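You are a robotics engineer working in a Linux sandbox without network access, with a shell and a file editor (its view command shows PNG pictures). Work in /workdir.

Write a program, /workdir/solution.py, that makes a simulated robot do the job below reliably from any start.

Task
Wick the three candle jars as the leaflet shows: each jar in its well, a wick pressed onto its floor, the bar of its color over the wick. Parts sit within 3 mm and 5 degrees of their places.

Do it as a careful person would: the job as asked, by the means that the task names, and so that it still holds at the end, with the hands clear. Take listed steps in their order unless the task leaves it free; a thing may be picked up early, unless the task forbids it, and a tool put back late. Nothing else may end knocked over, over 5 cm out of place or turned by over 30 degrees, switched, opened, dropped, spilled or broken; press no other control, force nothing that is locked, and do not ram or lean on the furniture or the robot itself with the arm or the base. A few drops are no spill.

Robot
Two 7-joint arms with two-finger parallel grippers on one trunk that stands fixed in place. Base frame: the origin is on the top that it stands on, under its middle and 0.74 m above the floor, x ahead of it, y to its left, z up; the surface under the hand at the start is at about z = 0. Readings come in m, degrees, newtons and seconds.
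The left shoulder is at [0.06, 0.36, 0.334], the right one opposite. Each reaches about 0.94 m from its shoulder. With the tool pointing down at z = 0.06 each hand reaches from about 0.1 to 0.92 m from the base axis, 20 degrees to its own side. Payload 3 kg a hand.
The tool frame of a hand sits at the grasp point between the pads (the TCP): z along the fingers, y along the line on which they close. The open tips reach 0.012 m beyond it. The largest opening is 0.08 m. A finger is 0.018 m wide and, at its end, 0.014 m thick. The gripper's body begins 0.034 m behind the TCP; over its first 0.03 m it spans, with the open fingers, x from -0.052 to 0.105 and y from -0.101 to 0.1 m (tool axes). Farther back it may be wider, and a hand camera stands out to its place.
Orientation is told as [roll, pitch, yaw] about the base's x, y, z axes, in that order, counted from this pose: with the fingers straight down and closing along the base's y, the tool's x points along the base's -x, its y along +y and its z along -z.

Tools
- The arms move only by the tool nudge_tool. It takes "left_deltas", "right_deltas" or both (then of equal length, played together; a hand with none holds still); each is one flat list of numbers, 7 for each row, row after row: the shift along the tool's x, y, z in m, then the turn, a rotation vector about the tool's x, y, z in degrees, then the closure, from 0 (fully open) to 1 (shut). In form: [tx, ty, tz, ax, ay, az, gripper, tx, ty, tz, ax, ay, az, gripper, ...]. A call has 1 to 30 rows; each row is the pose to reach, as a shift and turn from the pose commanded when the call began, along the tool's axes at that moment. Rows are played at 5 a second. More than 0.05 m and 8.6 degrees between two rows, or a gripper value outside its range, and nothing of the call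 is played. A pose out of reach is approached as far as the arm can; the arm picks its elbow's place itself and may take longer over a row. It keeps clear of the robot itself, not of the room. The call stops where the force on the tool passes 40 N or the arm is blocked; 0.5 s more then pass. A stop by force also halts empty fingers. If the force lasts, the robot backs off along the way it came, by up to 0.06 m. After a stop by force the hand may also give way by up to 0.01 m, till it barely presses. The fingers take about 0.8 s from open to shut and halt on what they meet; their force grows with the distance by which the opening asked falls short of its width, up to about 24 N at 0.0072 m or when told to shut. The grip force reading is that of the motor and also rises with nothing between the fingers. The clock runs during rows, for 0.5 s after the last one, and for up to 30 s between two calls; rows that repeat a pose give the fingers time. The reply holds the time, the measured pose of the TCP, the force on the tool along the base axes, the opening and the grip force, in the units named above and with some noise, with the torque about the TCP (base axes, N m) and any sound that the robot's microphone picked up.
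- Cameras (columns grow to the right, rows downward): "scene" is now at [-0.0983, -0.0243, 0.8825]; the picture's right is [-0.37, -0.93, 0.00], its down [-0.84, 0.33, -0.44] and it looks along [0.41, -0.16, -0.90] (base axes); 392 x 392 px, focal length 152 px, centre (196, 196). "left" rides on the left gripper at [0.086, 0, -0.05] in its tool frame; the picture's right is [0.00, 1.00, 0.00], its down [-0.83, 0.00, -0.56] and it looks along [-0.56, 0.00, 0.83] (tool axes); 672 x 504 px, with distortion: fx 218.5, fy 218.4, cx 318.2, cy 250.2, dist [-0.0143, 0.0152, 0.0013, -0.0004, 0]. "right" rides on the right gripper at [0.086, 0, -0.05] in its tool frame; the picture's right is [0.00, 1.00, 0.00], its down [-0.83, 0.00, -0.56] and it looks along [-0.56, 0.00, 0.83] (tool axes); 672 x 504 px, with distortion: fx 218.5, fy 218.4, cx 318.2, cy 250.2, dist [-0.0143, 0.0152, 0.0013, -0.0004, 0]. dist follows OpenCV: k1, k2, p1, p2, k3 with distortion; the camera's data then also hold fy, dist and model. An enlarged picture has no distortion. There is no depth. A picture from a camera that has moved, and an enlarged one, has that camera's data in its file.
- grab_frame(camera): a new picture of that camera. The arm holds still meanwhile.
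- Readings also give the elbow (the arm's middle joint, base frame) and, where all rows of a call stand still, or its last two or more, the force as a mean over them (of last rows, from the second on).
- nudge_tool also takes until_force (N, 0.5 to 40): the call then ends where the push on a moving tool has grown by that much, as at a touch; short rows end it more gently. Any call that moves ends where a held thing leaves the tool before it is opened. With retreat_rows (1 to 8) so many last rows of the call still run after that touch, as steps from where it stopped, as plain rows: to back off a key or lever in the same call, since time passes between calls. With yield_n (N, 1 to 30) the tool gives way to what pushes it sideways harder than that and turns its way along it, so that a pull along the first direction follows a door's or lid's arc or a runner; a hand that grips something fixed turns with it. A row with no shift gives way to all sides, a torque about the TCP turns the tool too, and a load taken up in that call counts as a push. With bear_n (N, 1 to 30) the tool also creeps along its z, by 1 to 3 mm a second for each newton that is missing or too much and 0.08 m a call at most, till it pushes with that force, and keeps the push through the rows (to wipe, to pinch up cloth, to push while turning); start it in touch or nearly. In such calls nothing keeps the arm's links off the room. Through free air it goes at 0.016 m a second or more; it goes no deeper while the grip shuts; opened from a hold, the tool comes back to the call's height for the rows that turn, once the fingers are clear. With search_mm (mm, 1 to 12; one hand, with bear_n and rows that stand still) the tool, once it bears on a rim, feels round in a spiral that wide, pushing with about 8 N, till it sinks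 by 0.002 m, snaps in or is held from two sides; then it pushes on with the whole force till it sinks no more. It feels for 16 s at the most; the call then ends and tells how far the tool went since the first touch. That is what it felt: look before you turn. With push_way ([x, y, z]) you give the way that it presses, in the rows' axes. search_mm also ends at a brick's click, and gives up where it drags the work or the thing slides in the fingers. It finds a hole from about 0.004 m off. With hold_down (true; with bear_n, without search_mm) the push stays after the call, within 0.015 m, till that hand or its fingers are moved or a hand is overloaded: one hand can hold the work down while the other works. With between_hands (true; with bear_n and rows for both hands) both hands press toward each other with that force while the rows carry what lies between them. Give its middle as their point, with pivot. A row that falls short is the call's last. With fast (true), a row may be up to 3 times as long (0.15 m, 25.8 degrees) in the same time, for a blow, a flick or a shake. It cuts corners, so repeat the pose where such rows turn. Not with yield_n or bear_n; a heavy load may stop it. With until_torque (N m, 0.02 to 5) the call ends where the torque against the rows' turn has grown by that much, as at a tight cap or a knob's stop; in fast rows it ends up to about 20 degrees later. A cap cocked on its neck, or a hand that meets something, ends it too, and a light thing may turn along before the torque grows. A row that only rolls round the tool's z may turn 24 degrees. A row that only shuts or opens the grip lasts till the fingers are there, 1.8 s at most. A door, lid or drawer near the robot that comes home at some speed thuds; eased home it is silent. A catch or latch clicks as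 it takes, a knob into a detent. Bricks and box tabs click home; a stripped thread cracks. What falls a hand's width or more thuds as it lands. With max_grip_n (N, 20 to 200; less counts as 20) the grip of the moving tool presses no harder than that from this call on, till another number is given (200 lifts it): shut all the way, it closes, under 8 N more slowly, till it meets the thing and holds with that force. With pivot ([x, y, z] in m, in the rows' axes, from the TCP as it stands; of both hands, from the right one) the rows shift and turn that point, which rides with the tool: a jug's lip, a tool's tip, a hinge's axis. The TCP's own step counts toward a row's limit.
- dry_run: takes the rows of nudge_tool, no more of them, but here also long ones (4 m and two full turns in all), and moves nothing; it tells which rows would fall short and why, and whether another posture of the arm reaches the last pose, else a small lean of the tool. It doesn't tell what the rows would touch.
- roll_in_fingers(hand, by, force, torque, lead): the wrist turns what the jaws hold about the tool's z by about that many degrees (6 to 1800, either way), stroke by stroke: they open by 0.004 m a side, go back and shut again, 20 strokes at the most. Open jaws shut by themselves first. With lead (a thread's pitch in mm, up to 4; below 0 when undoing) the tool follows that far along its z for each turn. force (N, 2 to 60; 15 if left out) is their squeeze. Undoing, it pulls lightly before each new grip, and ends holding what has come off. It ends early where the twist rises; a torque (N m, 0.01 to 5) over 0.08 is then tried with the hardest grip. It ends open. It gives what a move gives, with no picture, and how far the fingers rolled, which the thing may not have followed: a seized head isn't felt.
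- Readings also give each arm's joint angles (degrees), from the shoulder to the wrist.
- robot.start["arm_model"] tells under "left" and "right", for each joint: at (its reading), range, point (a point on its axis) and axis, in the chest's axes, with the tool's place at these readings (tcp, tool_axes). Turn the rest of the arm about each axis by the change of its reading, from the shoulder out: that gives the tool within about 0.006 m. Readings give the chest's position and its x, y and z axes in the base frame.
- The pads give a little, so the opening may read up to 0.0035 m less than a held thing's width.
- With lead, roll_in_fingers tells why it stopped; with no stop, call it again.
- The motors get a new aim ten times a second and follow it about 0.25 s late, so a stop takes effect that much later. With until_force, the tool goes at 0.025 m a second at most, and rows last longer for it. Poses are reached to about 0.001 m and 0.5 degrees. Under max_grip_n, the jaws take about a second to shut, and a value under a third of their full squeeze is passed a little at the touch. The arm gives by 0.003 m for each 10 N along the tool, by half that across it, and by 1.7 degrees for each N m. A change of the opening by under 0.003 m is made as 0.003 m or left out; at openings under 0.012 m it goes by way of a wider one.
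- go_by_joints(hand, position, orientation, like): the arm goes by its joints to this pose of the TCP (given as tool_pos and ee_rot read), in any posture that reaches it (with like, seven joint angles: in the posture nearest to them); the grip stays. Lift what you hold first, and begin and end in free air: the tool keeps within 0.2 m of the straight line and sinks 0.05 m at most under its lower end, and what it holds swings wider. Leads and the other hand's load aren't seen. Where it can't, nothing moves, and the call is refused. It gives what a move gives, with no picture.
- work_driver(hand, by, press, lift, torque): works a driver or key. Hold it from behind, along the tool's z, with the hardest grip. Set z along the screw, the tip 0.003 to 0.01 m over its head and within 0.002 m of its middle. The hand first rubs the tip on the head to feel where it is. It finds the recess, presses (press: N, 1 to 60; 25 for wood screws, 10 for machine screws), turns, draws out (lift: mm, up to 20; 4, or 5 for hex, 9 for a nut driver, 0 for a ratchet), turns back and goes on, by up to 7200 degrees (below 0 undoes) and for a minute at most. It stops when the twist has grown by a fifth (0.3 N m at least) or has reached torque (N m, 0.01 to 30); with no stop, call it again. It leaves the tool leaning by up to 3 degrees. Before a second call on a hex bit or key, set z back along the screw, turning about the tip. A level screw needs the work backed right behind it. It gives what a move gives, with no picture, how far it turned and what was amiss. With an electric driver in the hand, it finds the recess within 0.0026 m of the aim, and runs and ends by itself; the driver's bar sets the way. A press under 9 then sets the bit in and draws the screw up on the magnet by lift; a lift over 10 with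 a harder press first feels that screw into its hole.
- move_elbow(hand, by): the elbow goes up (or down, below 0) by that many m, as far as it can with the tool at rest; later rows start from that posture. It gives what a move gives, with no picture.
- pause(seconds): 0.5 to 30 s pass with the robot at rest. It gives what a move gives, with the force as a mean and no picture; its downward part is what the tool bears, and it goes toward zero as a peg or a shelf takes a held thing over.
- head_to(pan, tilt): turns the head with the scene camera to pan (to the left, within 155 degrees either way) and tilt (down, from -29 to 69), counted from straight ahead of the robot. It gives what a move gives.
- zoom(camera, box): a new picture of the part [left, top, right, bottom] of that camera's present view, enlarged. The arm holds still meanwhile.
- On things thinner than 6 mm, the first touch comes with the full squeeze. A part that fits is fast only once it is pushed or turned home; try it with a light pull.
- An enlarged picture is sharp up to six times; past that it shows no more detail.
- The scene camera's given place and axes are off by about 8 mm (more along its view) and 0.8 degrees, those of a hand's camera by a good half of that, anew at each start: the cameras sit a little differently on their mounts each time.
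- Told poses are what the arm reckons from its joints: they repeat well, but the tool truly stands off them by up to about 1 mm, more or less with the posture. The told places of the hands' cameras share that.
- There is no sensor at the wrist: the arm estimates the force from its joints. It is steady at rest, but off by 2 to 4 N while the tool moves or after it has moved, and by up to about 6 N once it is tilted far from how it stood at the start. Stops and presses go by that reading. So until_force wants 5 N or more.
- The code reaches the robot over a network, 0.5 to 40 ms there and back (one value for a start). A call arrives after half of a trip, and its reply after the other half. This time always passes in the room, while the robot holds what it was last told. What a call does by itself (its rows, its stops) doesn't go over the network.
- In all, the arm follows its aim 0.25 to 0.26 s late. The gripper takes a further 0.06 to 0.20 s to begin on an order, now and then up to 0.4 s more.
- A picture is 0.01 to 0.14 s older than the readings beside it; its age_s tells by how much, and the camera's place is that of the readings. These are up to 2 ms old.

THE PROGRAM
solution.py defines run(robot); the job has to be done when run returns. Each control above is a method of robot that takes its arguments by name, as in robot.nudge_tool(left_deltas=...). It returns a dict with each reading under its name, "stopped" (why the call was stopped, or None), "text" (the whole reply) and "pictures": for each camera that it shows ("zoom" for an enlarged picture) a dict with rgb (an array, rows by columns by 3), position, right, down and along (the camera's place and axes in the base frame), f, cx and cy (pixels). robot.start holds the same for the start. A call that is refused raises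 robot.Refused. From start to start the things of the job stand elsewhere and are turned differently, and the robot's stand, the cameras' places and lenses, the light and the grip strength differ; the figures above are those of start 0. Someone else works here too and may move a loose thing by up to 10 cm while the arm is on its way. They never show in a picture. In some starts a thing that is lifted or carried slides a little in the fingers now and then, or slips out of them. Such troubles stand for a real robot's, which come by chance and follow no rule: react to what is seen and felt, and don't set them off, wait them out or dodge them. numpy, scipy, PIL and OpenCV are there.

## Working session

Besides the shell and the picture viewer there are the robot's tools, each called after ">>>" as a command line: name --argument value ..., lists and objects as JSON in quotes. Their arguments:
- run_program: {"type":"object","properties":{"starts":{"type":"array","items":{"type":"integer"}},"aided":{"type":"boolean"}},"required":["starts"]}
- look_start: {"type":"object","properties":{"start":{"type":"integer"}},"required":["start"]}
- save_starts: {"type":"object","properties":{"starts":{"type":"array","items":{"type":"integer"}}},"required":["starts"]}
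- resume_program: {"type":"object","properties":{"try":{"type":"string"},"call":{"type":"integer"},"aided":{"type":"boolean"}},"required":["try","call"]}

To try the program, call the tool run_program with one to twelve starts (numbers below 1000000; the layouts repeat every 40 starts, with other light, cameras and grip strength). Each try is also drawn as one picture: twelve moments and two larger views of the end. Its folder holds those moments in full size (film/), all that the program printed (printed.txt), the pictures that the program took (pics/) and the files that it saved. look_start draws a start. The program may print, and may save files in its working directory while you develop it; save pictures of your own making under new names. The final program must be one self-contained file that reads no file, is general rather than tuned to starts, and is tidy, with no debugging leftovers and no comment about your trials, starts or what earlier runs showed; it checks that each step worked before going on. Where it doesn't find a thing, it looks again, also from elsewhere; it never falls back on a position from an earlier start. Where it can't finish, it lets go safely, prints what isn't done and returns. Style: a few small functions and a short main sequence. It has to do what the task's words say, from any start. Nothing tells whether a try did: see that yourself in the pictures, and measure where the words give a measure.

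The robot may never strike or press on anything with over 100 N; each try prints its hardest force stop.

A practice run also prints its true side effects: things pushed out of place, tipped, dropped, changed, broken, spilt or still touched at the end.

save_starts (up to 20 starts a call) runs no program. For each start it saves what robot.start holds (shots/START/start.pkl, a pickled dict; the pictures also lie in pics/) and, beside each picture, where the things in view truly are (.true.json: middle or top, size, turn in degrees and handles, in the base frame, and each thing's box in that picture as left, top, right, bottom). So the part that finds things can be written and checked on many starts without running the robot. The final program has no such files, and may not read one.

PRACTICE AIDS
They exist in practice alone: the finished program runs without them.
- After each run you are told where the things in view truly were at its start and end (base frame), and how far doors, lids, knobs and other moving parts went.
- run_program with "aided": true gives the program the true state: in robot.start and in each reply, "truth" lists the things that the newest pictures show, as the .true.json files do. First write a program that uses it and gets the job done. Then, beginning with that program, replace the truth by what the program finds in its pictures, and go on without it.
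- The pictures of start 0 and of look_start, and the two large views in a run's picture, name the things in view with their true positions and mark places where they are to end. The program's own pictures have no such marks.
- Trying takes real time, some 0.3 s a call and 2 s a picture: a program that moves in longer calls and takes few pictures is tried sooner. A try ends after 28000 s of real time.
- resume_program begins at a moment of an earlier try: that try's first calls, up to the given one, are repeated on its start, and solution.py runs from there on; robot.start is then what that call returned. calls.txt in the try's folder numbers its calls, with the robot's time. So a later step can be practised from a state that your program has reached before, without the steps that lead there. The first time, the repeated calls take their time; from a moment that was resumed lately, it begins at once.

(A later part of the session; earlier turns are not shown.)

>>> run_program --starts '[1012,1013,1014,1015,1016,1017,1018,1019,1020,1021,1022,1023]'

```text
start 1012: the program ran to its end; ended at 640 s after 477 calls; force stops 0; side effects: none; picture: runs/031_start1012/film.png
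truly, at the start (base frame, m): orange candle jar middle [0.513, 0.329, 0.023], turned -156.0 degrees; orange centering bar middle [0.312, 0.064, 0.008], turned 29.0 degrees; green candle jar middle [0.415, 0.253, 0.029], turned -46.0 degrees; green centering bar middle [0.047, 0.174, 0.008], turned 147.0 degrees; blue candle jar middle [0.403, 0.443, 0.035], turned -74.0 degrees; blue centering bar middle [0.373, 0.179, 0.008], turned -26.0 degrees; leaflet middle [0.598, 0.102, 0.133], turned -147.0 degrees
truly, at the end (base frame, m): orange candle jar middle [0.344, 0.327, 0.033], turned -141.0 degrees; orange centering bar middle [0.345, 0.327, 0.057], turned 45.0 degrees; green candle jar middle [0.281, 0.264, 0.039], turned -62.0 degrees; green centering bar middle [0.281, 0.264, 0.069], turned 46.0 degrees; blue candle jar middle [0.212, 0.194, 0.045], turned -149.0 degrees; blue centering bar middle [0.212, 0.195, 0.081], turned 45.0 degrees; wick middle [0.212, 0.194, 0.063], turned -116.0 degrees; wick holder middle [0.181, -0.005, 0.007], turned -145.0 degrees; leaflet middle [0.598, 0.102, 0.133], turned -147.0 degrees
Trying again: the arm was held up on its way (stopped in row 12 (left hand): the held thing left the tool; the commanded pose is now the measured one).
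All three jars are wicked.

start 1013: the program ran to its end; ended at 343 s after 291 calls; force stops 0; side effects: none; picture: runs/031_start1013/film.png
truly, at the start (base frame, m): orange candle jar middle [0.503, 0.439, 0.023], turned 32.0 degrees; orange centering bar middle [0.288, -0.164, 0.008], turned -28.0 degrees; green candle jar middle [0.444, 0.386, 0.029], turned 24.0 degrees; green centering bar middle [0.322, 0.123, 0.008], turned 24.0 degrees; blue candle jar middle [0.498, 0.291, 0.035], turned -45.0 degrees; blue centering bar middle [0.104, 0.021, 0.008], turned 99.0 degrees; leaflet middle [0.525, 0.034, 0.133], turned -142.0 degrees
truly, at the end (base frame, m): orange candle jar middle [0.344, 0.327, 0.033], turned 17.0 degrees; orange centering bar middle [0.344, 0.327, 0.057], turned 45.0 degrees; green candle jar middle [0.281, 0.264, 0.039], turned -65.0 degrees; green centering bar middle [0.281, 0.263, 0.069], turned 45.0 degrees; blue candle jar middle [0.212, 0.195, 0.045], turned -90.0 degrees; blue centering bar middle [0.212, 0.195, 0.081], turned 45.0 degrees; wick middle [0.212, 0.195, 0.063], turned -110.0 degrees; wick holder middle [0.194, -0.02, 0.007], turned -141.0 degrees; leaflet middle [0.525, 0.034, 0.133], turned -142.0 degrees
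All three jars are wicked.

start 1014: the program ran to its end; ended at 313 s after 273 calls; force stops 0; side effects: none; picture: runs/031_start1014/film.png
truly, at the start (base frame, m): orange candle jar middle [0.227, -0.035, 0.023], turned -29.0 degrees; orange centering bar middle [0.385, -0.195, 0.008], turned -40.0 degrees; green candle jar middle [0.107, -0.096, 0.029], turned -105.0 degrees; green centering bar middle [0.737, -0.445, 0.008], turned 18.0 degrees; blue candle jar middle [0.293, -0.119, 0.035], turned -51.0 degrees; blue centering bar middle [0.397, -0.145, 0.008], turned -38.0 degrees; wick middle [0.532, -0.302, 0.052], turned -34.0 degrees; wick middle [0.577, -0.333, 0.052], turned -34.0 degrees; wick middle [0.623, -0.364, 0.052], turned -34.0 degrees; leaflet middle [0.564, -0.046, 0.133], turned -38.0 degrees; wick holder middle [0.577, -0.333, 0.007], turned -34.0 degrees
truly, at the end (base frame, m): orange candle jar middle [0.238, -0.221, 0.033], turned -44.0 degrees; orange centering bar middle [0.238, -0.221, 0.057], turned -45.0 degrees; green candle jar middle [0.303, -0.285, 0.039], turned -88.0 degrees; green centering bar middle [0.303, -0.285, 0.069], turned 135.0 degrees; blue candle jar middle [0.37, -0.353, 0.045], turned -94.0 degrees; blue centering bar middle [0.37, -0.354, 0.081], turned -45.0 degrees; wick middle [0.37, -0.354, 0.063], turned -34.0 degrees; wick middle [0.238, -0.221, 0.063], turned 11.0 degrees; wick middle [0.303, -0.285, 0.063], turned -19.0 degrees; wick holder middle [0.577, -0.333, 0.007], turned -34.0 degrees; leaflet middle [0.564, -0.046, 0.133], turned -38.0 degrees
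All three jars are wicked.

start 1015: the program ran to its end; ended at 298 s after 266 calls; force stops 0; side effects: none; picture: runs/031_start1015/film.png
truly, at the start (base frame, m): orange candle jar middle [0.276, 0.028, 0.023], turned 137.0 degrees; orange centering bar middle [0.441, -0.205, 0.008], turned -159.0 degrees; green candle jar middle [0.147, -0.021, 0.029], turned -156.0 degrees; green centering bar middle [0.503, -0.313, 0.008], turned 49.0 degrees; blue candle jar middle [0.308, -0.149, 0.035], turned 26.0 degrees; blue centering bar middle [0.375, -0.249, 0.008], turned 137.0 degrees; wick middle [0.567, -0.388, 0.052], turned -79.0 degrees; wick middle [0.578, -0.442, 0.052], turned -79.0 degrees; wick middle [0.588, -0.495, 0.052], turned -79.0 degrees; leaflet middle [0.601, -0.066, 0.133], turned -39.0 degrees; wick holder middle [0.578, -0.442, 0.007], turned -79.0 degrees
truly, at the end (base frame, m): orange candle jar middle [0.238, -0.222, 0.033], turned 152.0 degrees; orange centering bar middle [0.238, -0.221, 0.057], turned 135.0 degrees; green candle jar middle [0.303, -0.285, 0.039], turned -156.0 degrees; green centering bar middle [0.302, -0.284, 0.069], turned 135.0 degrees; blue candle jar middle [0.371, -0.353, 0.045], turned -19.0 degrees; blue centering bar middle [0.371, -0.353, 0.081], turned 135.0 degrees; wick middle [0.371, -0.353, 0.063], turned -79.0 degrees; wick middle [0.238, -0.222, 0.063], turned -18.0 degrees; wick middle [0.303, -0.285, 0.063], turned -48.0 degrees; wick holder middle [0.578, -0.442, 0.007], turned -79.0 degrees; leaflet middle [0.601, -0.066, 0.133], turned -39.0 degrees
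All three jars are wicked.

start 1016: the program ran to its end; ended at 299 s after 269 calls; force stops 0; side effects: none; picture: runs/031_start1016/film.png
truly, at the start (base frame, m): orange candle jar middle [0.169, 0.023, 0.023], turned -13.0 degrees; orange centering bar middle [0.416, -0.247, 0.008], turned 91.0 degrees; green candle jar middle [0.137, 0.118, 0.029], turned 157.0 degrees; green centering bar middle [0.613, -0.386, 0.008], turned -18.0 degrees; blue candle jar middle [0.366, -0.17, 0.035], turned 145.0 degrees; blue centering bar middle [0.551, -0.314, 0.008], turned 69.0 degrees; wick middle [0.393, -0.39, 0.052], turned -35.0 degrees; wick middle [0.438, -0.421, 0.052], turned -35.0 degrees; wick middle [0.483, -0.453, 0.052], turned -35.0 degrees; leaflet middle [0.465, 0.006, 0.133], turned -40.0 degrees; wick holder middle [0.438, -0.421, 0.007], turned -35.0 degrees
truly, at the end (base frame, m): orange candle jar middle [0.167, -0.151, 0.033], turned -14.0 degrees; orange centering bar middle [0.168, -0.15, 0.057], turned 135.0 degrees; green candle jar middle [0.231, -0.215, 0.039], turned 127.0 degrees; green centering bar middle [0.231, -0.215, 0.069], turned 135.0 degrees; blue candle jar middle [0.3, -0.283, 0.045], turned 130.0 degrees; blue centering bar middle [0.301, -0.283, 0.081], turned 135.0 degrees; wick middle [0.3, -0.283, 0.063], turned -20.0 degrees; wick middle [0.167, -0.151, 0.063], turned 40.0 degrees; wick middle [0.231, -0.215, 0.063], turned 25.0 degrees; wick holder middle [0.438, -0.421, 0.007], turned -35.0 degrees; leaflet middle [0.465, 0.006, 0.133], turned -40.0 degrees
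All three jars are wicked.

start 1017: the program ran to its end; ended at 365 s after 311 calls; force stops 0; side effects: none; picture: runs/031_start1017/film.png
truly, at the start (base frame, m): orange candle jar middle [0.42, 0.416, 0.023], turned -63.0 degrees; orange centering bar middle [0.309, 0.152, 0.008], turned -38.0 degrees; green candle jar middle [0.569, 0.341, 0.029], turned 66.0 degrees; green centering bar middle [-0.024, 0.16, 0.008], turned -133.0 degrees; blue candle jar middle [0.457, 0.186, 0.035], turned -6.0 degrees; blue centering bar middle [0.274, -0.056, 0.008], turned 90.0 degrees; leaflet middle [0.581, 0.038, 0.133], turned -134.0 degrees
truly, at the end (base frame, m): orange candle jar middle [0.345, 0.328, 0.033], turned -78.0 degrees; orange centering bar middle [0.344, 0.329, 0.057], turned 45.0 degrees; green candle jar middle [0.281, 0.264, 0.039], turned 36.0 degrees; blue candle jar middle [0.212, 0.195, 0.045], turned -36.0 degrees; blue centering bar middle [0.212, 0.195, 0.081], turned 45.0 degrees; wick middle [0.212, 0.195, 0.063], turned -85.0 degrees; wick holder middle [0.17, 0.018, 0.007], turned -116.0 degrees; leaflet middle [0.581, 0.038, 0.133], turned -134.0 degrees
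All three jars are wicked.

start 1018: the program ran to its end; ended at 309 s after 274 calls; force stops 0; side effects: none; picture: runs/031_start1018/film.png
truly, at the start (base frame, m): orange candle jar middle [0.245, -0.033, 0.023], turned -33.0 degrees; orange centering bar middle [0.712, -0.456, 0.008], turned -108.0 degrees; green candle jar middle [0.332, -0.107, 0.029], turned -142.0 degrees; green centering bar middle [0.574, -0.382, 0.008], turned -120.0 degrees; blue candle jar middle [0.15, -0.086, 0.035], turned -22.0 degrees; blue centering bar middle [0.437, -0.186, 0.008], turned 161.0 degrees; wick middle [0.429, -0.475, 0.052], turned -65.0 degrees; wick middle [0.452, -0.525, 0.052], turned -65.0 degrees; wick middle [0.476, -0.574, 0.052], turned -65.0 degrees; leaflet middle [0.595, -0.058, 0.133], turned -46.0 degrees; wick holder middle [0.452, -0.525, 0.007], turned -65.0 degrees
truly, at the end (base frame, m): orange candle jar middle [0.239, -0.221, 0.033], turned -33.0 degrees; orange centering bar middle [0.238, -0.221, 0.057], turned -45.0 degrees; green candle jar middle [0.303, -0.286, 0.039], turned -172.0 degrees; green centering bar middle [0.302, -0.286, 0.069], turned -45.0 degrees; blue candle jar middle [0.371, -0.354, 0.045], turned -38.0 degrees; blue centering bar middle [0.371, -0.354, 0.081], turned 135.0 degrees; wick middle [0.303, -0.286, 0.063], turned -81.0 degrees; wick middle [0.239, -0.221, 0.063], turned -35.0 degrees; wick middle [0.371, -0.354, 0.063], turned -34.0 degrees; wick holder middle [0.452, -0.525, 0.007], turned -65.0 degrees; leaflet middle [0.595, -0.058, 0.133], turned -46.0 degrees
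All three jars are wicked.

start 1019: the program ran to its end; ended at 312 s after 278 calls; force stops 0; side effects: none; picture: runs/031_start1019/film.png
truly, at the start (base frame, m): orange candle jar middle [0.211, -0.044, 0.023], turned 57.0 degrees; orange centering bar middle [0.461, -0.233, 0.008], turned 81.0 degrees; green candle jar middle [0.39, -0.161, 0.029], turned 119.0 degrees; green centering bar middle [0.743, -0.337, 0.008], turned -12.0 degrees; blue candle jar middle [0.163, -0.137, 0.035], turned 10.0 degrees; blue centering bar middle [0.585, -0.577, 0.008], turned 141.0 degrees; wick middle [0.514, -0.369, 0.052], turned -16.0 degrees; wick middle [0.567, -0.384, 0.052], turned -16.0 degrees; wick middle [0.62, -0.4, 0.052], turned -16.0 degrees; leaflet middle [0.588, -0.051, 0.133], turned -34.0 degrees; wick holder middle [0.567, -0.384, 0.007], turned -16.0 degrees
truly, at the end (base frame, m): orange candle jar middle [0.238, -0.221, 0.033], turned 86.0 degrees; orange centering bar middle [0.238, -0.221, 0.057], turned 133.0 degrees; green candle jar middle [0.302, -0.284, 0.039], turned 104.0 degrees; green centering bar middle [0.302, -0.285, 0.069], turned 135.0 degrees; blue candle jar middle [0.371, -0.353, 0.045], turned -51.0 degrees; blue centering bar middle [0.371, -0.353, 0.081], turned 135.0 degrees; wick middle [0.371, -0.353, 0.063], turned -16.0 degrees; wick middle [0.238, -0.221, 0.063], turned 29.0 degrees; wick middle [0.302, -0.284, 0.063], turned -1.0 degrees; wick holder middle [0.567, -0.384, 0.007], turned -16.0 degrees; leaflet middle [0.588, -0.051, 0.133], turned -34.0 degrees
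All three jars are wicked.

start 1020: the program ran to its end; ended at 327 s after 291 calls; force stops 0; side effects: none; picture: runs/031_start1020/film.png
truly, at the start (base frame, m): orange candle jar middle [0.24, -0.064, 0.023], turned 56.0 degrees; orange centering bar middle [0.655, -0.284, 0.008], turned -133.0 degrees; green candle jar middle [0.399, -0.15, 0.029], turned 2.0 degrees; green centering bar middle [0.205, -0.331, 0.008], turned 167.0 degrees; blue candle jar middle [0.174, 0.12, 0.035], turned 131.0 degrees; blue centering bar middle [0.436, -0.494, 0.008], turned -145.0 degrees; wick middle [0.467, -0.225, 0.052], turned -63.0 degrees; wick middle [0.492, -0.275, 0.052], turned -63.0 degrees; wick middle [0.517, -0.324, 0.052], turned -63.0 degrees; leaflet middle [0.484, 0.015, 0.133], turned -47.0 degrees; wick holder middle [0.492, -0.275, 0.007], turned -63.0 degrees
truly, at the end (base frame, m): orange candle jar middle [0.167, -0.151, 0.033], turned 57.0 degrees; orange centering bar middle [0.167, -0.151, 0.057], turned -45.0 degrees; green candle jar middle [0.232, -0.214, 0.039], turned -13.0 degrees; green centering bar middle [0.232, -0.214, 0.069], turned 135.0 degrees; blue candle jar middle [0.3, -0.283, 0.045], turned 71.0 degrees; blue centering bar middle [0.3, -0.283, 0.081], turned -44.0 degrees; wick middle [0.3, -0.283, 0.063], turned -64.0 degrees; wick middle [0.167, -0.151, 0.063], turned -18.0 degrees; wick middle [0.232, -0.214, 0.063], turned -18.0 degrees; wick holder middle [0.492, -0.275, 0.007], turned -63.0 degrees; leaflet middle [0.484, 0.015, 0.133], turned -47.0 degrees
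All three jars are wicked.

start 1021: the program ran to its end; ended at 358 s after 321 calls; force stops 0; side effects: none; picture: runs/031_start1021/film.png
truly, at the start (base frame, m): orange candle jar middle [0.466, -0.317, 0.023], turned -80.0 degrees; orange centering bar middle [0.685, -0.373, 0.008], turned -56.0 degrees; green candle jar middle [0.14, -0.038, 0.029], turned 113.0 degrees; green centering bar middle [0.661, -0.489, 0.008], turned 151.0 degrees; blue candle jar middle [0.341, -0.213, 0.035], turned -83.0 degrees; blue centering bar middle [0.633, -0.574, 0.008], turned 123.0 degrees; wick middle [0.424, -0.515, 0.052], turned -27.0 degrees; wick middle [0.472, -0.54, 0.052], turned -27.0 degrees; wick middle [0.521, -0.565, 0.052], turned -27.0 degrees; leaflet middle [0.477, -0.073, 0.133], turned -46.0 degrees; wick holder middle [0.472, -0.54, 0.007], turned -27.0 degrees
truly, at the end (base frame, m): orange candle jar middle [0.239, -0.222, 0.033], turned -65.0 degrees; orange centering bar middle [0.239, -0.221, 0.057], turned -45.0 degrees; green candle jar middle [0.302, -0.285, 0.039], turned 38.0 degrees; green centering bar middle [0.302, -0.285, 0.069], turned 135.0 degrees; blue candle jar middle [0.37, -0.354, 0.045], turned -112.0 degrees; blue centering bar middle [0.371, -0.353, 0.081], turned 134.0 degrees; wick middle [0.37, -0.354, 0.063], turned 4.0 degrees; wick middle [0.239, -0.222, 0.063], turned 48.0 degrees; wick middle [0.302, -0.285, 0.063], turned 18.0 degrees; wick holder middle [0.472, -0.54, 0.007], turned -27.0 degrees; leaflet middle [0.477, -0.073, 0.133], turned -46.0 degrees
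All three jars are wicked.

start 1022: the program ran to its end; ended at 303 s after 266 calls; force stops 0; side effects: none; picture: runs/031_start1022/film.png
truly, at the start (base frame, m): orange candle jar middle [0.443, -0.244, 0.023], turned 140.0 degrees; orange centering bar middle [0.677, -0.551, 0.008], turned 46.0 degrees; green candle jar middle [0.266, 0.065, 0.029], turned 59.0 degrees; green centering bar middle [0.441, -0.532, 0.008], turned -37.0 degrees; blue candle jar middle [0.267, -0.085, 0.035], turned 8.0 degrees; blue centering bar middle [0.503, -0.285, 0.008], turned 41.0 degrees; wick middle [0.462, -0.409, 0.052], turned -36.0 degrees; wick middle [0.506, -0.441, 0.052], turned -36.0 degrees; wick middle [0.551, -0.473, 0.052], turned -36.0 degrees; leaflet middle [0.537, -0.064, 0.133], turned -39.0 degrees; wick holder middle [0.506, -0.441, 0.007], turned -36.0 degrees
truly, at the end (base frame, m): orange candle jar middle [0.238, -0.222, 0.033], turned -175.0 degrees; orange centering bar middle [0.238, -0.221, 0.057], turned 135.0 degrees; green candle jar middle [0.302, -0.285, 0.039], turned -31.0 degrees; green centering bar middle [0.302, -0.285, 0.069], turned -45.0 degrees; blue candle jar middle [0.37, -0.354, 0.045], turned -53.0 degrees; blue centering bar middle [0.371, -0.354, 0.081], turned 135.0 degrees; wick middle [0.37, -0.354, 0.063], turned -36.0 degrees; wick middle [0.238, -0.222, 0.063], turned 25.0 degrees; wick middle [0.302, -0.285, 0.063], turned -5.0 degrees; wick holder middle [0.506, -0.441, 0.007], turned -36.0 degrees; leaflet middle [0.537, -0.064, 0.133], turned -39.0 degrees
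All three jars are wicked.

start 1023: the program ran to its end; ended at 366 s after 324 calls; force stops 0; side effects: none; picture: runs/031_start1023/film.png
truly, at the start (base frame, m): orange candle jar middle [0.326, 0.444, 0.023], turned -34.0 degrees; orange centering bar middle [0.086, 0.154, 0.008], turned -121.0 degrees; green candle jar middle [0.498, 0.39, 0.029], turned -138.0 degrees; green centering bar middle [0.242, -0.15, 0.008], turned 34.0 degrees; blue candle jar middle [0.476, 0.243, 0.035], turned 138.0 degrees; blue centering bar middle [0.378, 0.106, 0.008], turned 54.0 degrees; wick middle [0.26, 0.091, 0.052], turned -170.0 degrees; leaflet middle [0.616, 0.102, 0.133], turned -126.0 degrees
truly, at the end (base frame, m): orange candle jar middle [0.345, 0.328, 0.033], turned -46.0 degrees; green candle jar middle [0.281, 0.264, 0.039], turned 162.0 degrees; green centering bar middle [0.28, 0.264, 0.069], turned 45.0 degrees; blue candle jar middle [0.212, 0.196, 0.045], turned 93.0 degrees; blue centering bar middle [0.211, 0.196, 0.081], turned 45.0 degrees; wick middle [0.281, 0.264, 0.063], turned -140.0 degrees; wick middle [0.212, 0.196, 0.063], turned 174.0 degrees; wick holder middle [0.206, 0.082, 0.007], turned -170.0 degrees; leaflet middle [0.616, 0.102, 0.133], turned -126.0 degrees
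Trying again: the arm was held up on its way (stopped in row 4 (left hand): the held thing left the tool; the commanded pose is now the measured one).
All three jars are wicked.
```

```bash
cd /workdir; cmp solution.py final.py && echo "solution.py is the clean build"; cat > t51.py <<'E'
import sys,glob,cv2,numpy as np
ims=[]
for r in sys.argv[1:]:
    fs=sorted(glob.glob(f'runs/{r}/pics/*_zoom.png'),key=lambda f:int(f.split('/')[-1].split('_')[0]))
    row=[]
    for f in (fs[-5],fs[-3],fs[-1],fs[-4]):
        im=cv2.imread(f); k=min(440/im.shape[1],330/im.shape[0]); im=cv2.resize(im,None,fx=k,fy=k,interpolation=cv2.INTER_AREA)
        im=np.pad(im,((0,331-im.shape[0]),(0,441-im.shape[1]),(0,0))); cv2.putText(im,r[4:],(5,20),0,.6,(0,0,255),2); row.append(im)
    ims.append(np.hstack(row))
cv2.imwrite('v.png',np.vstack(ims))
E
python3 t51.py 031_start1012 031_start1013 031_start1017 031_start1023; ls runs/031_start1012; head -3 runs/031_start1012/calls.txt
```

```text
solution.py is the clean build
calls.txt
film
film.png
pics
printed.txt
solution.py
1 0.1 s zoom
2 0.1 s zoom
3 2.6 s nudge_tool
```

View /workdir/v.png

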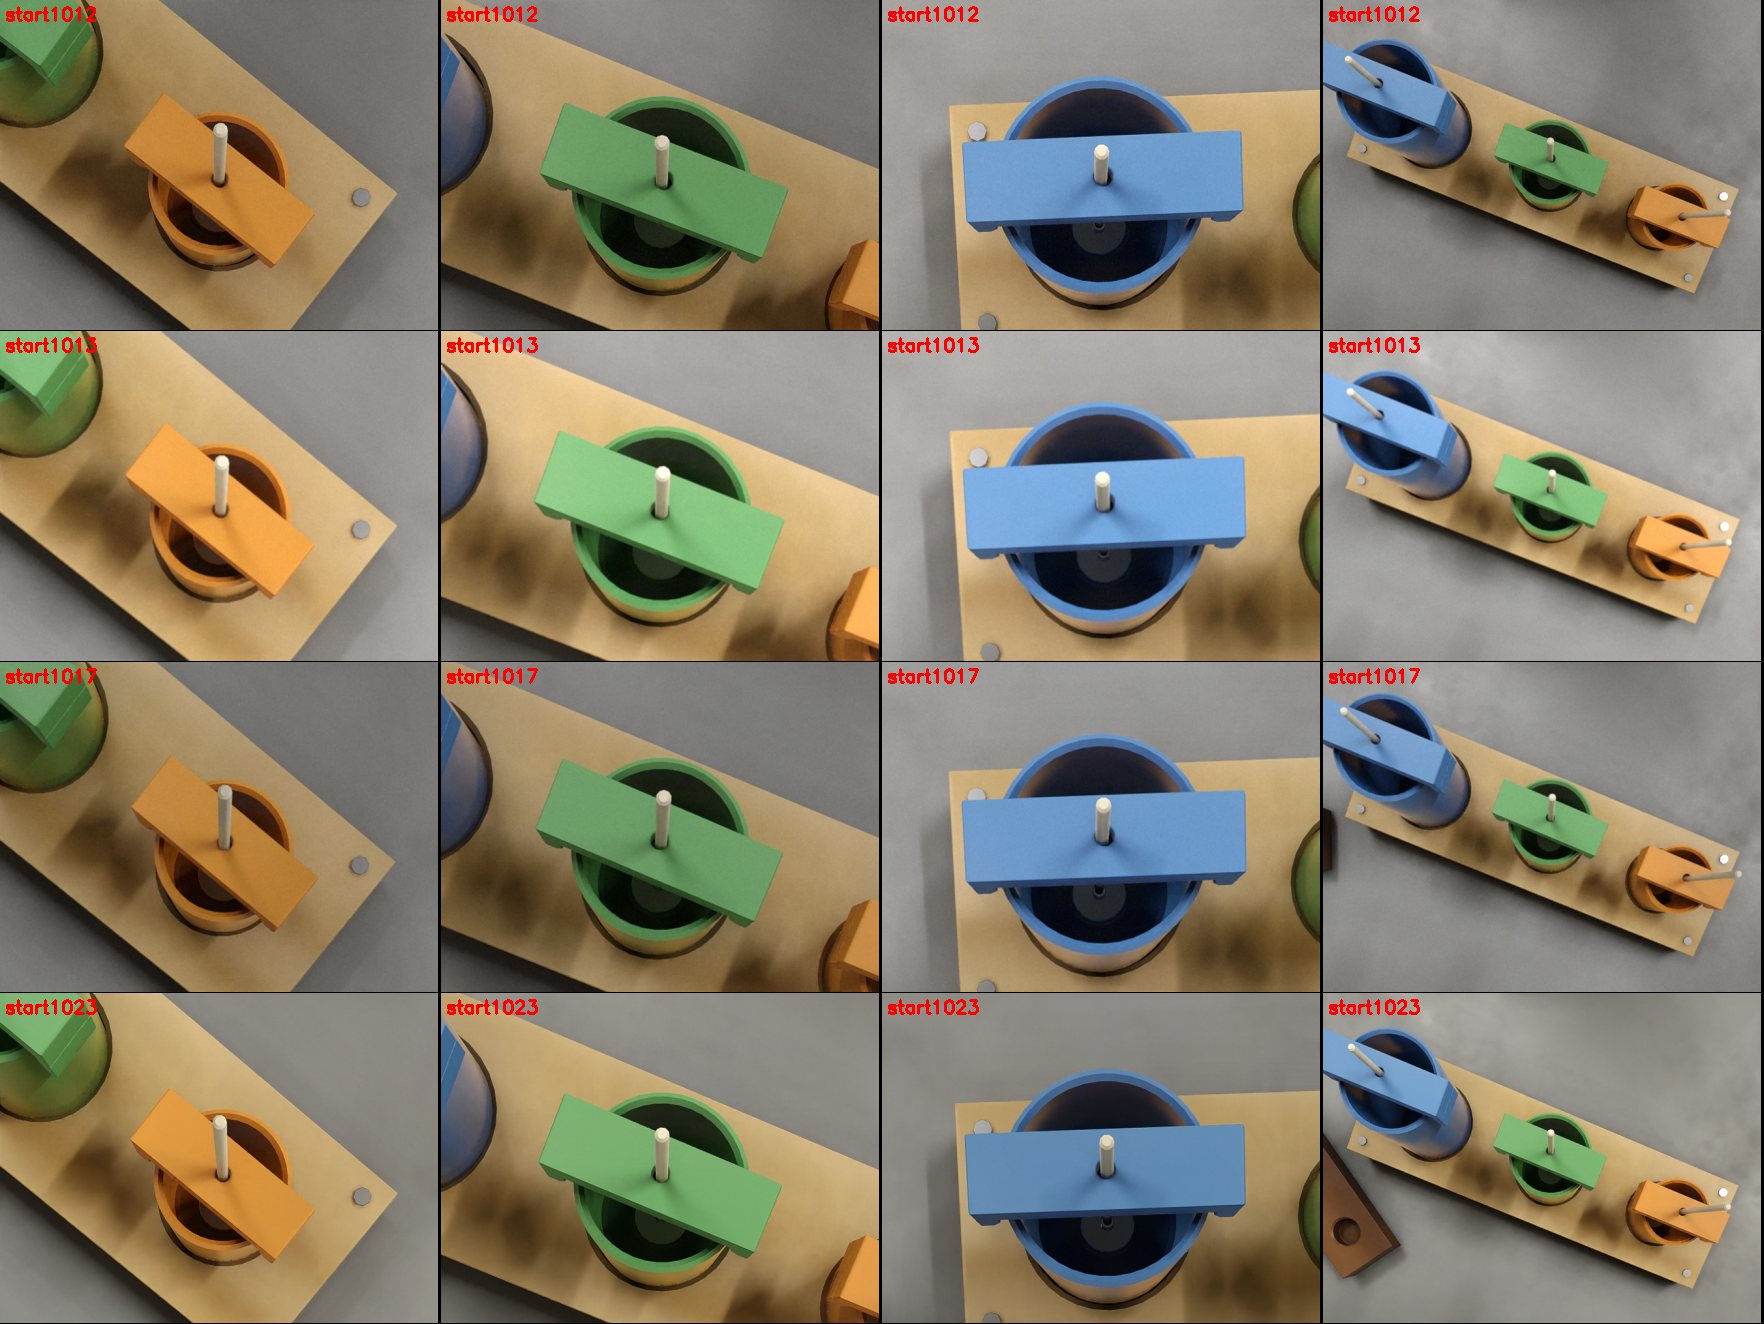

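View /workdir/runs/031_start1017/film.png

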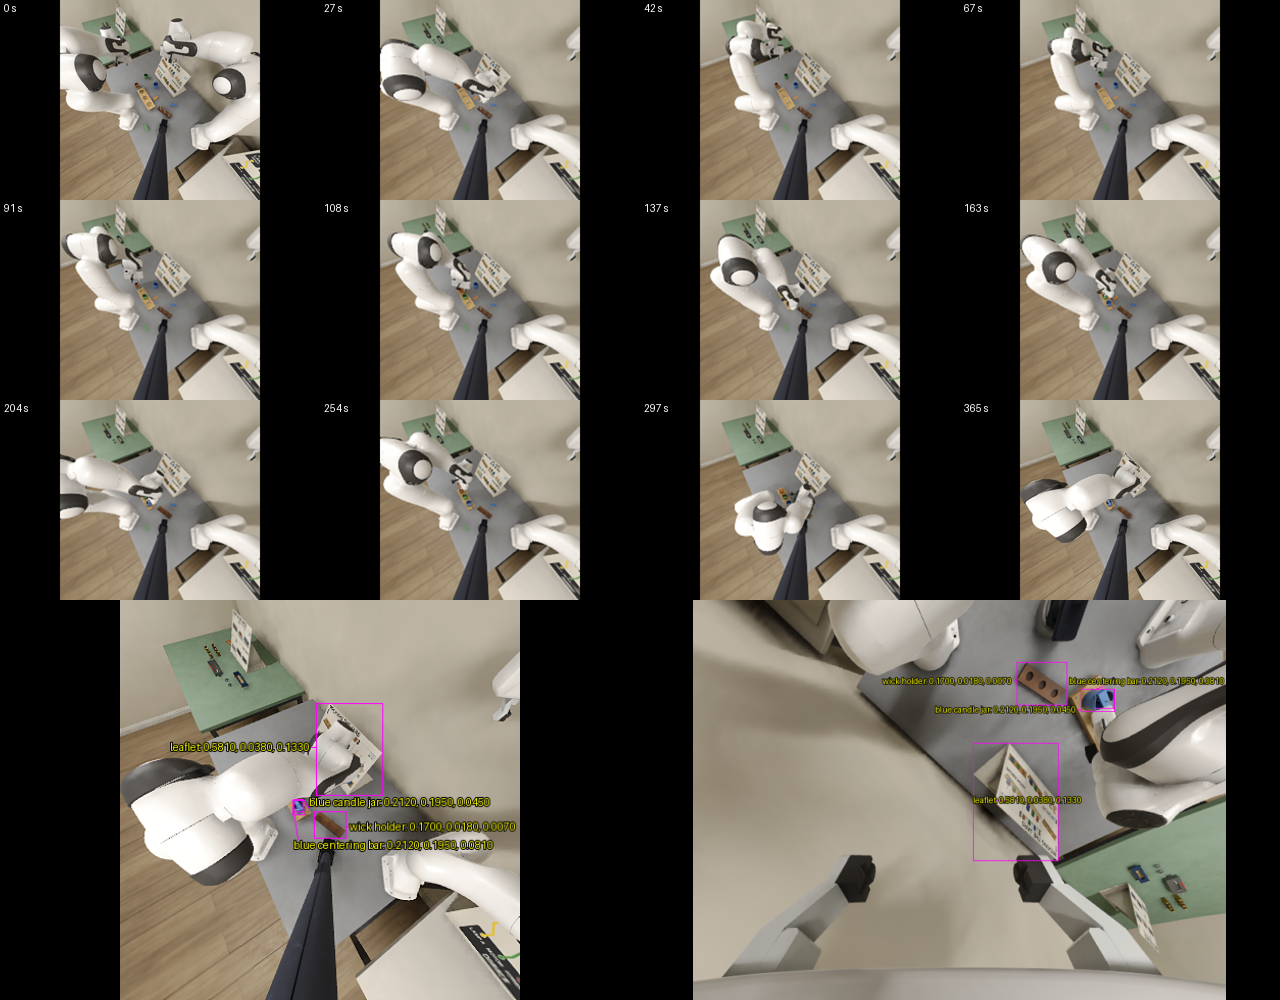

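>>> run_program --starts '[1024,1025,1026,1027,1028,1029,1030,1031,1032,1033,1034,1035]'

```text
start 1024: the program ran to its end; ended at 331 s after 293 calls; force stops 0; side effects: none; picture: runs/032_start1024/film.png
truly, at the start (base frame, m): orange candle jar middle [0.319, -0.118, 0.023], turned 130.0 degrees; orange centering bar middle [0.397, -0.157, 0.008], turned 111.0 degrees; green candle jar middle [0.25, -0.019, 0.029], turned -78.0 degrees; green centering bar middle [0.696, -0.31, 0.008], turned -46.0 degrees; blue candle jar middle [0.117, -0.021, 0.035], turned -144.0 degrees; blue centering bar middle [0.491, -0.517, 0.008], turned -26.0 degrees; wick middle [0.491, -0.338, 0.052], turned -57.0 degrees; wick middle [0.522, -0.384, 0.052], turned -57.0 degrees; wick middle [0.552, -0.43, 0.052], turned -57.0 degrees; leaflet middle [0.555, -0.021, 0.133], turned -51.0 degrees; wick holder middle [0.522, -0.384, 0.007], turned -57.0 degrees
truly, at the end (base frame, m): orange candle jar middle [0.168, -0.151, 0.033], turned 148.0 degrees; orange centering bar middle [0.168, -0.15, 0.057], turned 135.0 degrees; green candle jar middle [0.231, -0.214, 0.039], turned -93.0 degrees; green centering bar middle [0.232, -0.214, 0.069], turned 135.0 degrees; blue candle jar middle [0.301, -0.283, 0.045], turned -145.0 degrees; blue centering bar middle [0.3, -0.282, 0.081], turned 135.0 degrees; wick middle [0.301, -0.283, 0.063], turned -40.0 degrees; wick middle [0.168, -0.151, 0.063], turned 3.0 degrees; wick middle [0.231, -0.214, 0.063], turned 3.0 degrees; wick holder middle [0.522, -0.384, 0.007], turned -57.0 degrees; leaflet middle [0.555, -0.021, 0.133], turned -51.0 degrees
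All three jars are wicked.

start 1025: the program ran to its end; ended at 310 s after 283 calls; force stops 0; side effects: none; picture: runs/032_start1025/film.png
truly, at the start (base frame, m): orange candle jar middle [0.152, -0.086, 0.023], turned -19.0 degrees; orange centering bar middle [0.348, -0.169, 0.008], turned 23.0 degrees; green candle jar middle [0.281, -0.053, 0.029], turned -97.0 degrees; green centering bar middle [0.454, -0.282, 0.008], turned 23.0 degrees; blue candle jar middle [0.154, 0.037, 0.035], turned -42.0 degrees; blue centering bar middle [0.422, -0.207, 0.008], turned 134.0 degrees; wick middle [0.501, -0.459, 0.052], turned -56.0 degrees; wick middle [0.532, -0.505, 0.052], turned -56.0 degrees; wick middle [0.563, -0.55, 0.052], turned -56.0 degrees; leaflet middle [0.604, -0.119, 0.133], turned -36.0 degrees; wick holder middle [0.532, -0.505, 0.007], turned -56.0 degrees
truly, at the end (base frame, m): orange candle jar middle [0.239, -0.221, 0.033], turned 71.0 degrees; orange centering bar middle [0.239, -0.221, 0.057], turned 134.0 degrees; green candle jar middle [0.303, -0.285, 0.039], turned -142.0 degrees; green centering bar middle [0.302, -0.285, 0.069], turned -45.0 degrees; blue candle jar middle [0.371, -0.354, 0.045], turned -118.0 degrees; blue centering bar middle [0.371, -0.354, 0.081], turned 134.0 degrees; wick middle [0.371, -0.354, 0.063], turned -40.0 degrees; wick middle [0.239, -0.221, 0.063], turned 4.0 degrees; wick middle [0.303, -0.285, 0.063], turned -25.0 degrees; wick holder middle [0.532, -0.505, 0.007], turned -56.0 degrees; leaflet middle [0.604, -0.119, 0.133], turned -36.0 degrees
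All three jars are wicked.

start 1026: the program ran to its end; ended at 330 s after 296 calls; force stops 0; side effects: none; picture: runs/032_start1026/film.png
truly, at the start (base frame, m): orange candle jar middle [0.155, -0.089, 0.023], turned 103.0 degrees; orange centering bar middle [0.522, -0.411, 0.008], turned 174.0 degrees; green candle jar middle [0.358, -0.084, 0.029], turned 123.0 degrees; green centering bar middle [0.458, -0.246, 0.008], turned 41.0 degrees; blue candle jar middle [0.373, -0.179, 0.035], turned 48.0 degrees; blue centering bar middle [0.646, -0.439, 0.008], turned 47.0 degrees; wick middle [0.451, -0.535, 0.052], turned -19.0 degrees; wick middle [0.503, -0.553, 0.052], turned -19.0 degrees; wick middle [0.555, -0.571, 0.052], turned -19.0 degrees; leaflet middle [0.605, -0.089, 0.133], turned -50.0 degrees; wick holder middle [0.503, -0.553, 0.007], turned -19.0 degrees
truly, at the end (base frame, m): orange candle jar middle [0.238, -0.222, 0.033], turned 133.0 degrees; orange centering bar middle [0.238, -0.221, 0.057], turned -44.0 degrees; green candle jar middle [0.302, -0.285, 0.039], turned 94.0 degrees; green centering bar middle [0.302, -0.285, 0.069], turned -45.0 degrees; blue candle jar middle [0.372, -0.354, 0.045], turned 12.0 degrees; blue centering bar middle [0.371, -0.354, 0.081], turned 135.0 degrees; wick middle [0.372, -0.354, 0.063], turned 11.0 degrees; wick middle [0.238, -0.222, 0.063], turned 56.0 degrees; wick middle [0.302, -0.285, 0.063], turned 26.0 degrees; wick holder middle [0.503, -0.553, 0.007], turned -19.0 degrees; leaflet middle [0.605, -0.089, 0.133], turned -50.0 degrees
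Trying again: the blue jar is not in the fingers.
All three jars are wicked.

start 1027: the program ran to its end; ended at 367 s after 316 calls; force stops 0; side effects: none; picture: runs/032_start1027/film.png
truly, at the start (base frame, m): orange candle jar middle [0.421, -0.247, 0.023], turned 157.0 degrees; orange centering bar middle [0.529, -0.302, 0.008], turned 53.0 degrees; green candle jar middle [0.301, -0.129, 0.029], turned -171.0 degrees; green centering bar middle [0.737, -0.329, 0.008], turned 141.0 degrees; blue candle jar middle [0.129, -0.063, 0.035], turned 19.0 degrees; blue centering bar middle [0.653, -0.328, 0.008], turned 102.0 degrees; wick middle [0.55, -0.43, 0.052], turned -67.0 degrees; wick middle [0.571, -0.481, 0.052], turned -67.0 degrees; wick middle [0.593, -0.531, 0.052], turned -67.0 degrees; leaflet middle [0.533, -0.037, 0.133], turned -48.0 degrees; wick holder middle [0.571, -0.481, 0.007], turned -67.0 degrees
truly, at the end (base frame, m): orange candle jar middle [0.238, -0.221, 0.033], turned -158.0 degrees; orange centering bar middle [0.238, -0.221, 0.057], turned -45.0 degrees; green candle jar middle [0.302, -0.284, 0.039], turned 159.0 degrees; green centering bar middle [0.302, -0.285, 0.069], turned 135.0 degrees; blue candle jar middle [0.371, -0.353, 0.045], turned 5.0 degrees; blue centering bar middle [0.37, -0.354, 0.081], turned -45.0 degrees; wick middle [0.371, -0.353, 0.063], turned -52.0 degrees; wick middle [0.238, -0.221, 0.063], turned -6.0 degrees; wick middle [0.302, -0.284, 0.063], turned -37.0 degrees; wick holder middle [0.571, -0.481, 0.007], turned -67.0 degrees; leaflet middle [0.533, -0.037, 0.133], turned -48.0 degrees
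All three jars are wicked.

start 1028: the program ran to its end; ended at 350 s after 320 calls; force stops 0; side effects: none; picture: runs/032_start1028/film.png
truly, at the start (base frame, m): orange candle jar middle [0.257, -0.043, 0.023], turned 83.0 degrees; orange centering bar middle [0.407, -0.495, 0.008], turned -177.0 degrees; green candle jar middle [0.335, -0.099, 0.029], turned -8.0 degrees; green centering bar middle [0.361, -0.192, 0.008], turned -165.0 degrees; blue candle jar middle [0.167, 0.096, 0.035], turned -80.0 degrees; blue centering bar middle [0.614, -0.294, 0.008], turned -142.0 degrees; wick middle [0.445, -0.217, 0.052], turned -29.0 degrees; wick middle [0.493, -0.244, 0.052], turned -29.0 degrees; wick middle [0.541, -0.271, 0.052], turned -29.0 degrees; leaflet middle [0.525, -0.015, 0.133], turned -40.0 degrees; wick holder middle [0.493, -0.244, 0.007], turned -29.0 degrees
truly, at the end (base frame, m): orange candle jar middle [0.167, -0.151, 0.033], turned 83.0 degrees; orange centering bar middle [0.168, -0.151, 0.057], turned -45.0 degrees; green candle jar middle [0.231, -0.214, 0.039], turned -8.0 degrees; green centering bar middle [0.232, -0.215, 0.069], turned 135.0 degrees; blue candle jar middle [0.301, -0.283, 0.045], turned -139.0 degrees; blue centering bar middle [0.3, -0.283, 0.081], turned -45.0 degrees; wick middle [0.301, -0.283, 0.063], turned -29.0 degrees; wick middle [0.167, -0.151, 0.063], turned 16.0 degrees; wick middle [0.231, -0.214, 0.063], turned 0.0 degrees; wick holder middle [0.493, -0.244, 0.007], turned -29.0 degrees; leaflet middle [0.525, -0.015, 0.133], turned -40.0 degrees
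Trying again: the arm was held up on its way (stopped in row 4 (right hand): the held thing left the tool; the commanded pose is now the measured one).
All three jars are wicked.

start 1029: the program ran to its end; ended at 348 s after 308 calls; force stops 0; side effects: none; picture: runs/032_start1029/film.png
truly, at the start (base frame, m): orange candle jar middle [0.332, -0.153, 0.023], turned -84.0 degrees; orange centering bar middle [0.634, -0.609, 0.008], turned 155.0 degrees; green candle jar middle [0.217, -0.036, 0.029], turned -33.0 degrees; green centering bar middle [0.415, -0.263, 0.008], turned 1.0 degrees; blue candle jar middle [0.039, -0.159, 0.035], turned 147.0 degrees; blue centering bar middle [0.715, -0.29, 0.008], turned 95.0 degrees; wick middle [0.524, -0.392, 0.052], turned -19.0 degrees; wick middle [0.576, -0.41, 0.052], turned -19.0 degrees; wick middle [0.627, -0.428, 0.052], turned -19.0 degrees; leaflet middle [0.559, -0.032, 0.133], turned -50.0 degrees; wick holder middle [0.576, -0.41, 0.007], turned -19.0 degrees
truly, at the end (base frame, m): orange candle jar middle [0.238, -0.221, 0.033], turned -53.0 degrees; orange centering bar middle [0.238, -0.221, 0.057], turned 135.0 degrees; green candle jar middle [0.303, -0.285, 0.039], turned -73.0 degrees; green centering bar middle [0.302, -0.284, 0.069], turned -45.0 degrees; blue candle jar middle [0.37, -0.354, 0.045], turned 132.0 degrees; blue centering bar middle [0.37, -0.353, 0.081], turned 136.0 degrees; wick middle [0.37, -0.354, 0.063], turned -19.0 degrees; wick middle [0.238, -0.221, 0.063], turned 26.0 degrees; wick middle [0.303, -0.285, 0.063], turned -4.0 degrees; wick holder middle [0.575, -0.41, 0.007], turned -19.0 degrees; leaflet middle [0.559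, -0.032, 0.133], turned -50.0 degrees
Trying again: the green jar is not between the fingers.
All three jars are wicked.

start 1030: the program ran to its end; ended at 316 s after 288 calls; force stops 0; side effects: none; picture: runs/032_start1030/film.png
truly, at the start (base frame, m): orange candle jar middle [0.19, -0.038, 0.023], turned 91.0 degrees; orange centering bar middle [0.367, -0.217, 0.008], turned -138.0 degrees; green candle jar middle [0.125, -0.159, 0.029], turned -58.0 degrees; green centering bar middle [0.46, -0.203, 0.008], turned -143.0 degrees; blue candle jar middle [0.314, -0.163, 0.035], turned -18.0 degrees; blue centering bar middle [0.743, -0.416, 0.008], turned 53.0 degrees; wick middle [0.507, -0.347, 0.052], turned -12.0 degrees; wick middle [0.561, -0.358, 0.052], turned -12.0 degrees; wick middle [0.615, -0.369, 0.052], turned -12.0 degrees; leaflet middle [0.573, -0.034, 0.133], turned -41.0 degrees; wick holder middle [0.561, -0.358, 0.007], turned -12.0 degrees
truly, at the end (base frame, m): orange candle jar middle [0.239, -0.221, 0.033], turned 92.0 degrees; orange centering bar middle [0.238, -0.221, 0.057], turned 135.0 degrees; green candle jar middle [0.302, -0.285, 0.039], turned -88.0 degrees; green centering bar middle [0.303, -0.285, 0.069], turned -47.0 degrees; blue candle jar middle [0.371, -0.354, 0.045], turned -63.0 degrees; blue centering bar middle [0.37, -0.353, 0.081], turned -44.0 degrees; wick middle [0.371, -0.354, 0.063], turned -11.0 degrees; wick middle [0.239, -0.221, 0.063], turned 34.0 degrees; wick middle [0.302, -0.285, 0.063], turned 4.0 degrees; wick holder middle [0.561, -0.358, 0.007], turned -12.0 degrees; leaflet middle [0.573, -0.034, 0.133], turned -41.0 degrees
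All three jars are wicked.

start 1031: the program ran to its end; ended at 297 s after 267 calls; force stops 0; side effects: none; picture: runs/032_start1031/film.png
truly, at the start (base frame, m): orange candle jar middle [0.216, 0.01, 0.023], turned 138.0 degrees; orange centering bar middle [0.482, -0.34, 0.008], turned -20.0 degrees; green candle jar middle [0.177, -0.081, 0.029], turned 126.0 degrees; green centering bar middle [0.665, -0.539, 0.008], turned -64.0 degrees; blue candle jar middle [0.123, -0.203, 0.035], turned 89.0 degrees; blue centering bar middle [0.262, -0.067, 0.008], turned 143.0 degrees; wick middle [0.429, -0.553, 0.052], turned -19.0 degrees; wick middle [0.481, -0.571, 0.052], turned -19.0 degrees; wick middle [0.533, -0.588, 0.052], turned -19.0 degrees; leaflet middle [0.566, -0.023, 0.133], turned -56.0 degrees; wick holder middle [0.481, -0.571, 0.007], turned -19.0 degrees
truly, at the end (base frame, m): orange candle jar middle [0.238, -0.221, 0.033], turned 139.0 degrees; orange centering bar middle [0.238, -0.221, 0.057], turned -45.0 degrees; green candle jar middle [0.302, -0.285, 0.039], turned 111.0 degrees; green centering bar middle [0.303, -0.285, 0.069], turned -45.0 degrees; blue candle jar middle [0.371, -0.354, 0.045], turned 13.0 degrees; blue centering bar middle [0.37, -0.354, 0.081], turned 135.0 degrees; wick middle [0.371, -0.354, 0.063], turned 12.0 degrees; wick middle [0.238, -0.221, 0.063], turned 57.0 degrees; wick middle [0.302, -0.285, 0.063], turned 27.0 degrees; wick holder middle [0.481, -0.571, 0.007], turned -19.0 degrees; leaflet middle [0.566, -0.023, 0.133], turned -56.0 degrees
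All three jars are wicked.

start 1032: the program ran to its end; ended at 306 s after 271 calls; force stops 0; side effects: none; picture: runs/032_start1032/film.png
truly, at the start (base frame, m): orange candle jar middle [0.309, -0.118, 0.023], turned 144.0 degrees; orange centering bar middle [0.587, -0.64, 0.008], turned 32.0 degrees; green candle jar middle [0.104, 0.078, 0.029], turned -53.0 degrees; green centering bar middle [0.514, -0.324, 0.008], turned 116.0 degrees; blue candle jar middle [0.025, -0.197, 0.035], turned -141.0 degrees; blue centering bar middle [0.685, -0.387, 0.008], turned -84.0 degrees; wick middle [0.487, -0.464, 0.052], turned -54.0 degrees; wick middle [0.519, -0.509, 0.052], turned -54.0 degrees; wick middle [0.551, -0.553, 0.052], turned -54.0 degrees; leaflet middle [0.538, 0.005, 0.133], turned -28.0 degrees; wick holder middle [0.519, -0.509, 0.007], turned -54.0 degrees
truly, at the end (base frame, m): orange candle jar middle [0.238, -0.221, 0.033], turned 159.0 degrees; orange centering bar middle [0.238, -0.221, 0.057], turned 135.0 degrees; green candle jar middle [0.303, -0.285, 0.039], turned -128.0 degrees; green centering bar middle [0.302, -0.285, 0.069], turned 135.0 degrees; blue candle jar middle [0.37, -0.353, 0.045], turned 158.0 degrees; blue centering bar middle [0.37, -0.354, 0.081], turned -45.0 degrees; wick middle [0.37, -0.353, 0.063], turned -39.0 degrees; wick middle [0.238, -0.221, 0.063], turned 6.0 degrees; wick middle [0.303, -0.285, 0.063], turned -24.0 degrees; wick holder middle [0.519, -0.509, 0.007], turned -54.0 degrees; leaflet middle [0.538, 0.005, 0.133], turned -28.0 degrees
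All three jars are wicked.

start 1033: the program ran to its end; ended at 328 s after 289 calls; force stops 0; side effects: none; picture: runs/032_start1033/film.png
truly, at the start (base frame, m): orange candle jar middle [0.346, -0.167, 0.023], turned 14.0 degrees; orange centering bar middle [0.5, -0.633, 0.008], turned -69.0 degrees; green candle jar middle [0.197, -0.076, 0.029], turned -58.0 degrees; green centering bar middle [0.475, -0.324, 0.008], turned -31.0 degrees; blue candle jar middle [0.112, 0.048, 0.035], turned 126.0 degrees; blue centering bar middle [0.276, -0.451, 0.008], turned 81.0 degrees; wick middle [0.574, -0.385, 0.052], turned -60.0 degrees; wick middle [0.602, -0.432, 0.052], turned -60.0 degrees; wick middle [0.63, -0.479, 0.052], turned -60.0 degrees; leaflet middle [0.591, -0.048, 0.133], turned -40.0 degrees; wick holder middle [0.602, -0.432, 0.007], turned -60.0 degrees
truly, at the end (base frame, m): orange candle jar middle [0.239, -0.221, 0.033], turned 44.0 degrees; orange centering bar middle [0.238, -0.221, 0.057], turned -45.0 degrees; green candle jar middle [0.303, -0.284, 0.039], turned -118.0 degrees; green centering bar middle [0.303, -0.285, 0.069], turned -45.0 degrees; blue candle jar middle [0.371, -0.353, 0.045], turned 52.0 degrees; blue centering bar middle [0.371, -0.353, 0.081], turned -45.0 degrees; wick middle [0.371, -0.353, 0.063], turned -60.0 degrees; wick middle [0.239, -0.221, 0.063], turned 0.0 degrees; wick middle [0.303, -0.284, 0.063], turned -30.0 degrees; wick holder middle [0.602, -0.432, 0.007], turned -60.0 degrees; leaflet middle [0.591, -0.048, 0.133], turned -40.0 degrees
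All three jars are wicked.

start 1034: the program ran to its end; ended at 323 s after 293 calls; force stops 0; side effects: none; picture: runs/032_start1034/film.png
truly, at the start (base frame, m): orange candle jar middle [0.46, 0.496, 0.023], turned -9.0 degrees; orange centering bar middle [0.36, -0.202, 0.008], turned -84.0 degrees; green candle jar middle [0.547, 0.399, 0.029], turned -78.0 degrees; green centering bar middle [0.076, -0.101, 0.008], turned -64.0 degrees; blue candle jar middle [0.407, 0.22, 0.035], turned 103.0 degrees; blue centering bar middle [0.117, -0.036, 0.008], turned 19.0 degrees; wick middle [0.291, 0.072, 0.052], turned -173.0 degrees; leaflet middle [0.558, 0.036, 0.133], turned -134.0 degrees
truly, at the end (base frame, m): orange candle jar middle [0.344, 0.328, 0.033], turned -39.0 degrees; orange centering bar middle [0.345, 0.328, 0.057], turned 45.0 degrees; green candle jar middle [0.28, 0.264, 0.039], turned -108.0 degrees; green centering bar middle [0.281, 0.263, 0.069], turned 45.0 degrees; blue candle jar middle [0.212, 0.195, 0.045], turned 58.0 degrees; blue centering bar middle [0.212, 0.195, 0.081], turned 45.0 degrees; wick middle [0.281, 0.264, 0.063], turned -158.0 degrees; wick middle [0.212, 0.195, 0.063], turned -158.0 degrees; wick holder middle [0.237, 0.066, 0.007], turned -173.0 degrees; leaflet middle [0.558, 0.036, 0.133], turned -134.0 degrees
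All three jars are wicked.

start 1035: the program ran to its end; ended at 345 s after 304 calls; force stops 0; side effects: none; picture: runs/032_start1035/film.png
truly, at the start (base frame, m): orange candle jar middle [0.098, -0.046, 0.023], turned 153.0 degrees; orange centering bar middle [0.598, -0.32, 0.008], turned 107.0 degrees; green candle jar middle [0.336, -0.183, 0.029], turned 85.0 degrees; green centering bar middle [0.506, -0.562, 0.008], turned -86.0 degrees; blue candle jar middle [0.295, -0.075, 0.035], turned -155.0 degrees; blue centering bar middle [0.759, -0.423, 0.008], turned 91.0 degrees; wick middle [0.527, -0.416, 0.052], turned -33.0 degrees; wick middle [0.574, -0.446, 0.052], turned -33.0 degrees; wick middle [0.62, -0.476, 0.052], turned -33.0 degrees; leaflet middle [0.641, -0.13, 0.133], turned -53.0 degrees; wick holder middle [0.574, -0.446, 0.007], turned -33.0 degrees
truly, at the end (base frame, m): orange candle jar middle [0.238, -0.221, 0.033], turned -132.0 degrees; orange centering bar middle [0.238, -0.221, 0.057], turned 135.0 degrees; green candle jar middle [0.303, -0.285, 0.039], turned 100.0 degrees; green centering bar middle [0.302, -0.285, 0.069], turned -45.0 degrees; blue candle jar middle [0.371, -0.354, 0.045], turned 160.0 degrees; blue centering bar middle [0.371, -0.353, 0.081], turned 135.0 degrees; wick middle [0.371, -0.354, 0.063], turned -33.0 degrees; wick middle [0.238, -0.221, 0.063], turned 28.0 degrees; wick middle [0.303, -0.285, 0.063], turned -2.0 degrees; wick holder middle [0.574, -0.446, 0.007], turned -33.0 degrees; leaflet middle [0.641, -0.13, 0.133], turned -53.0 degrees
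All three jars are wicked.
```

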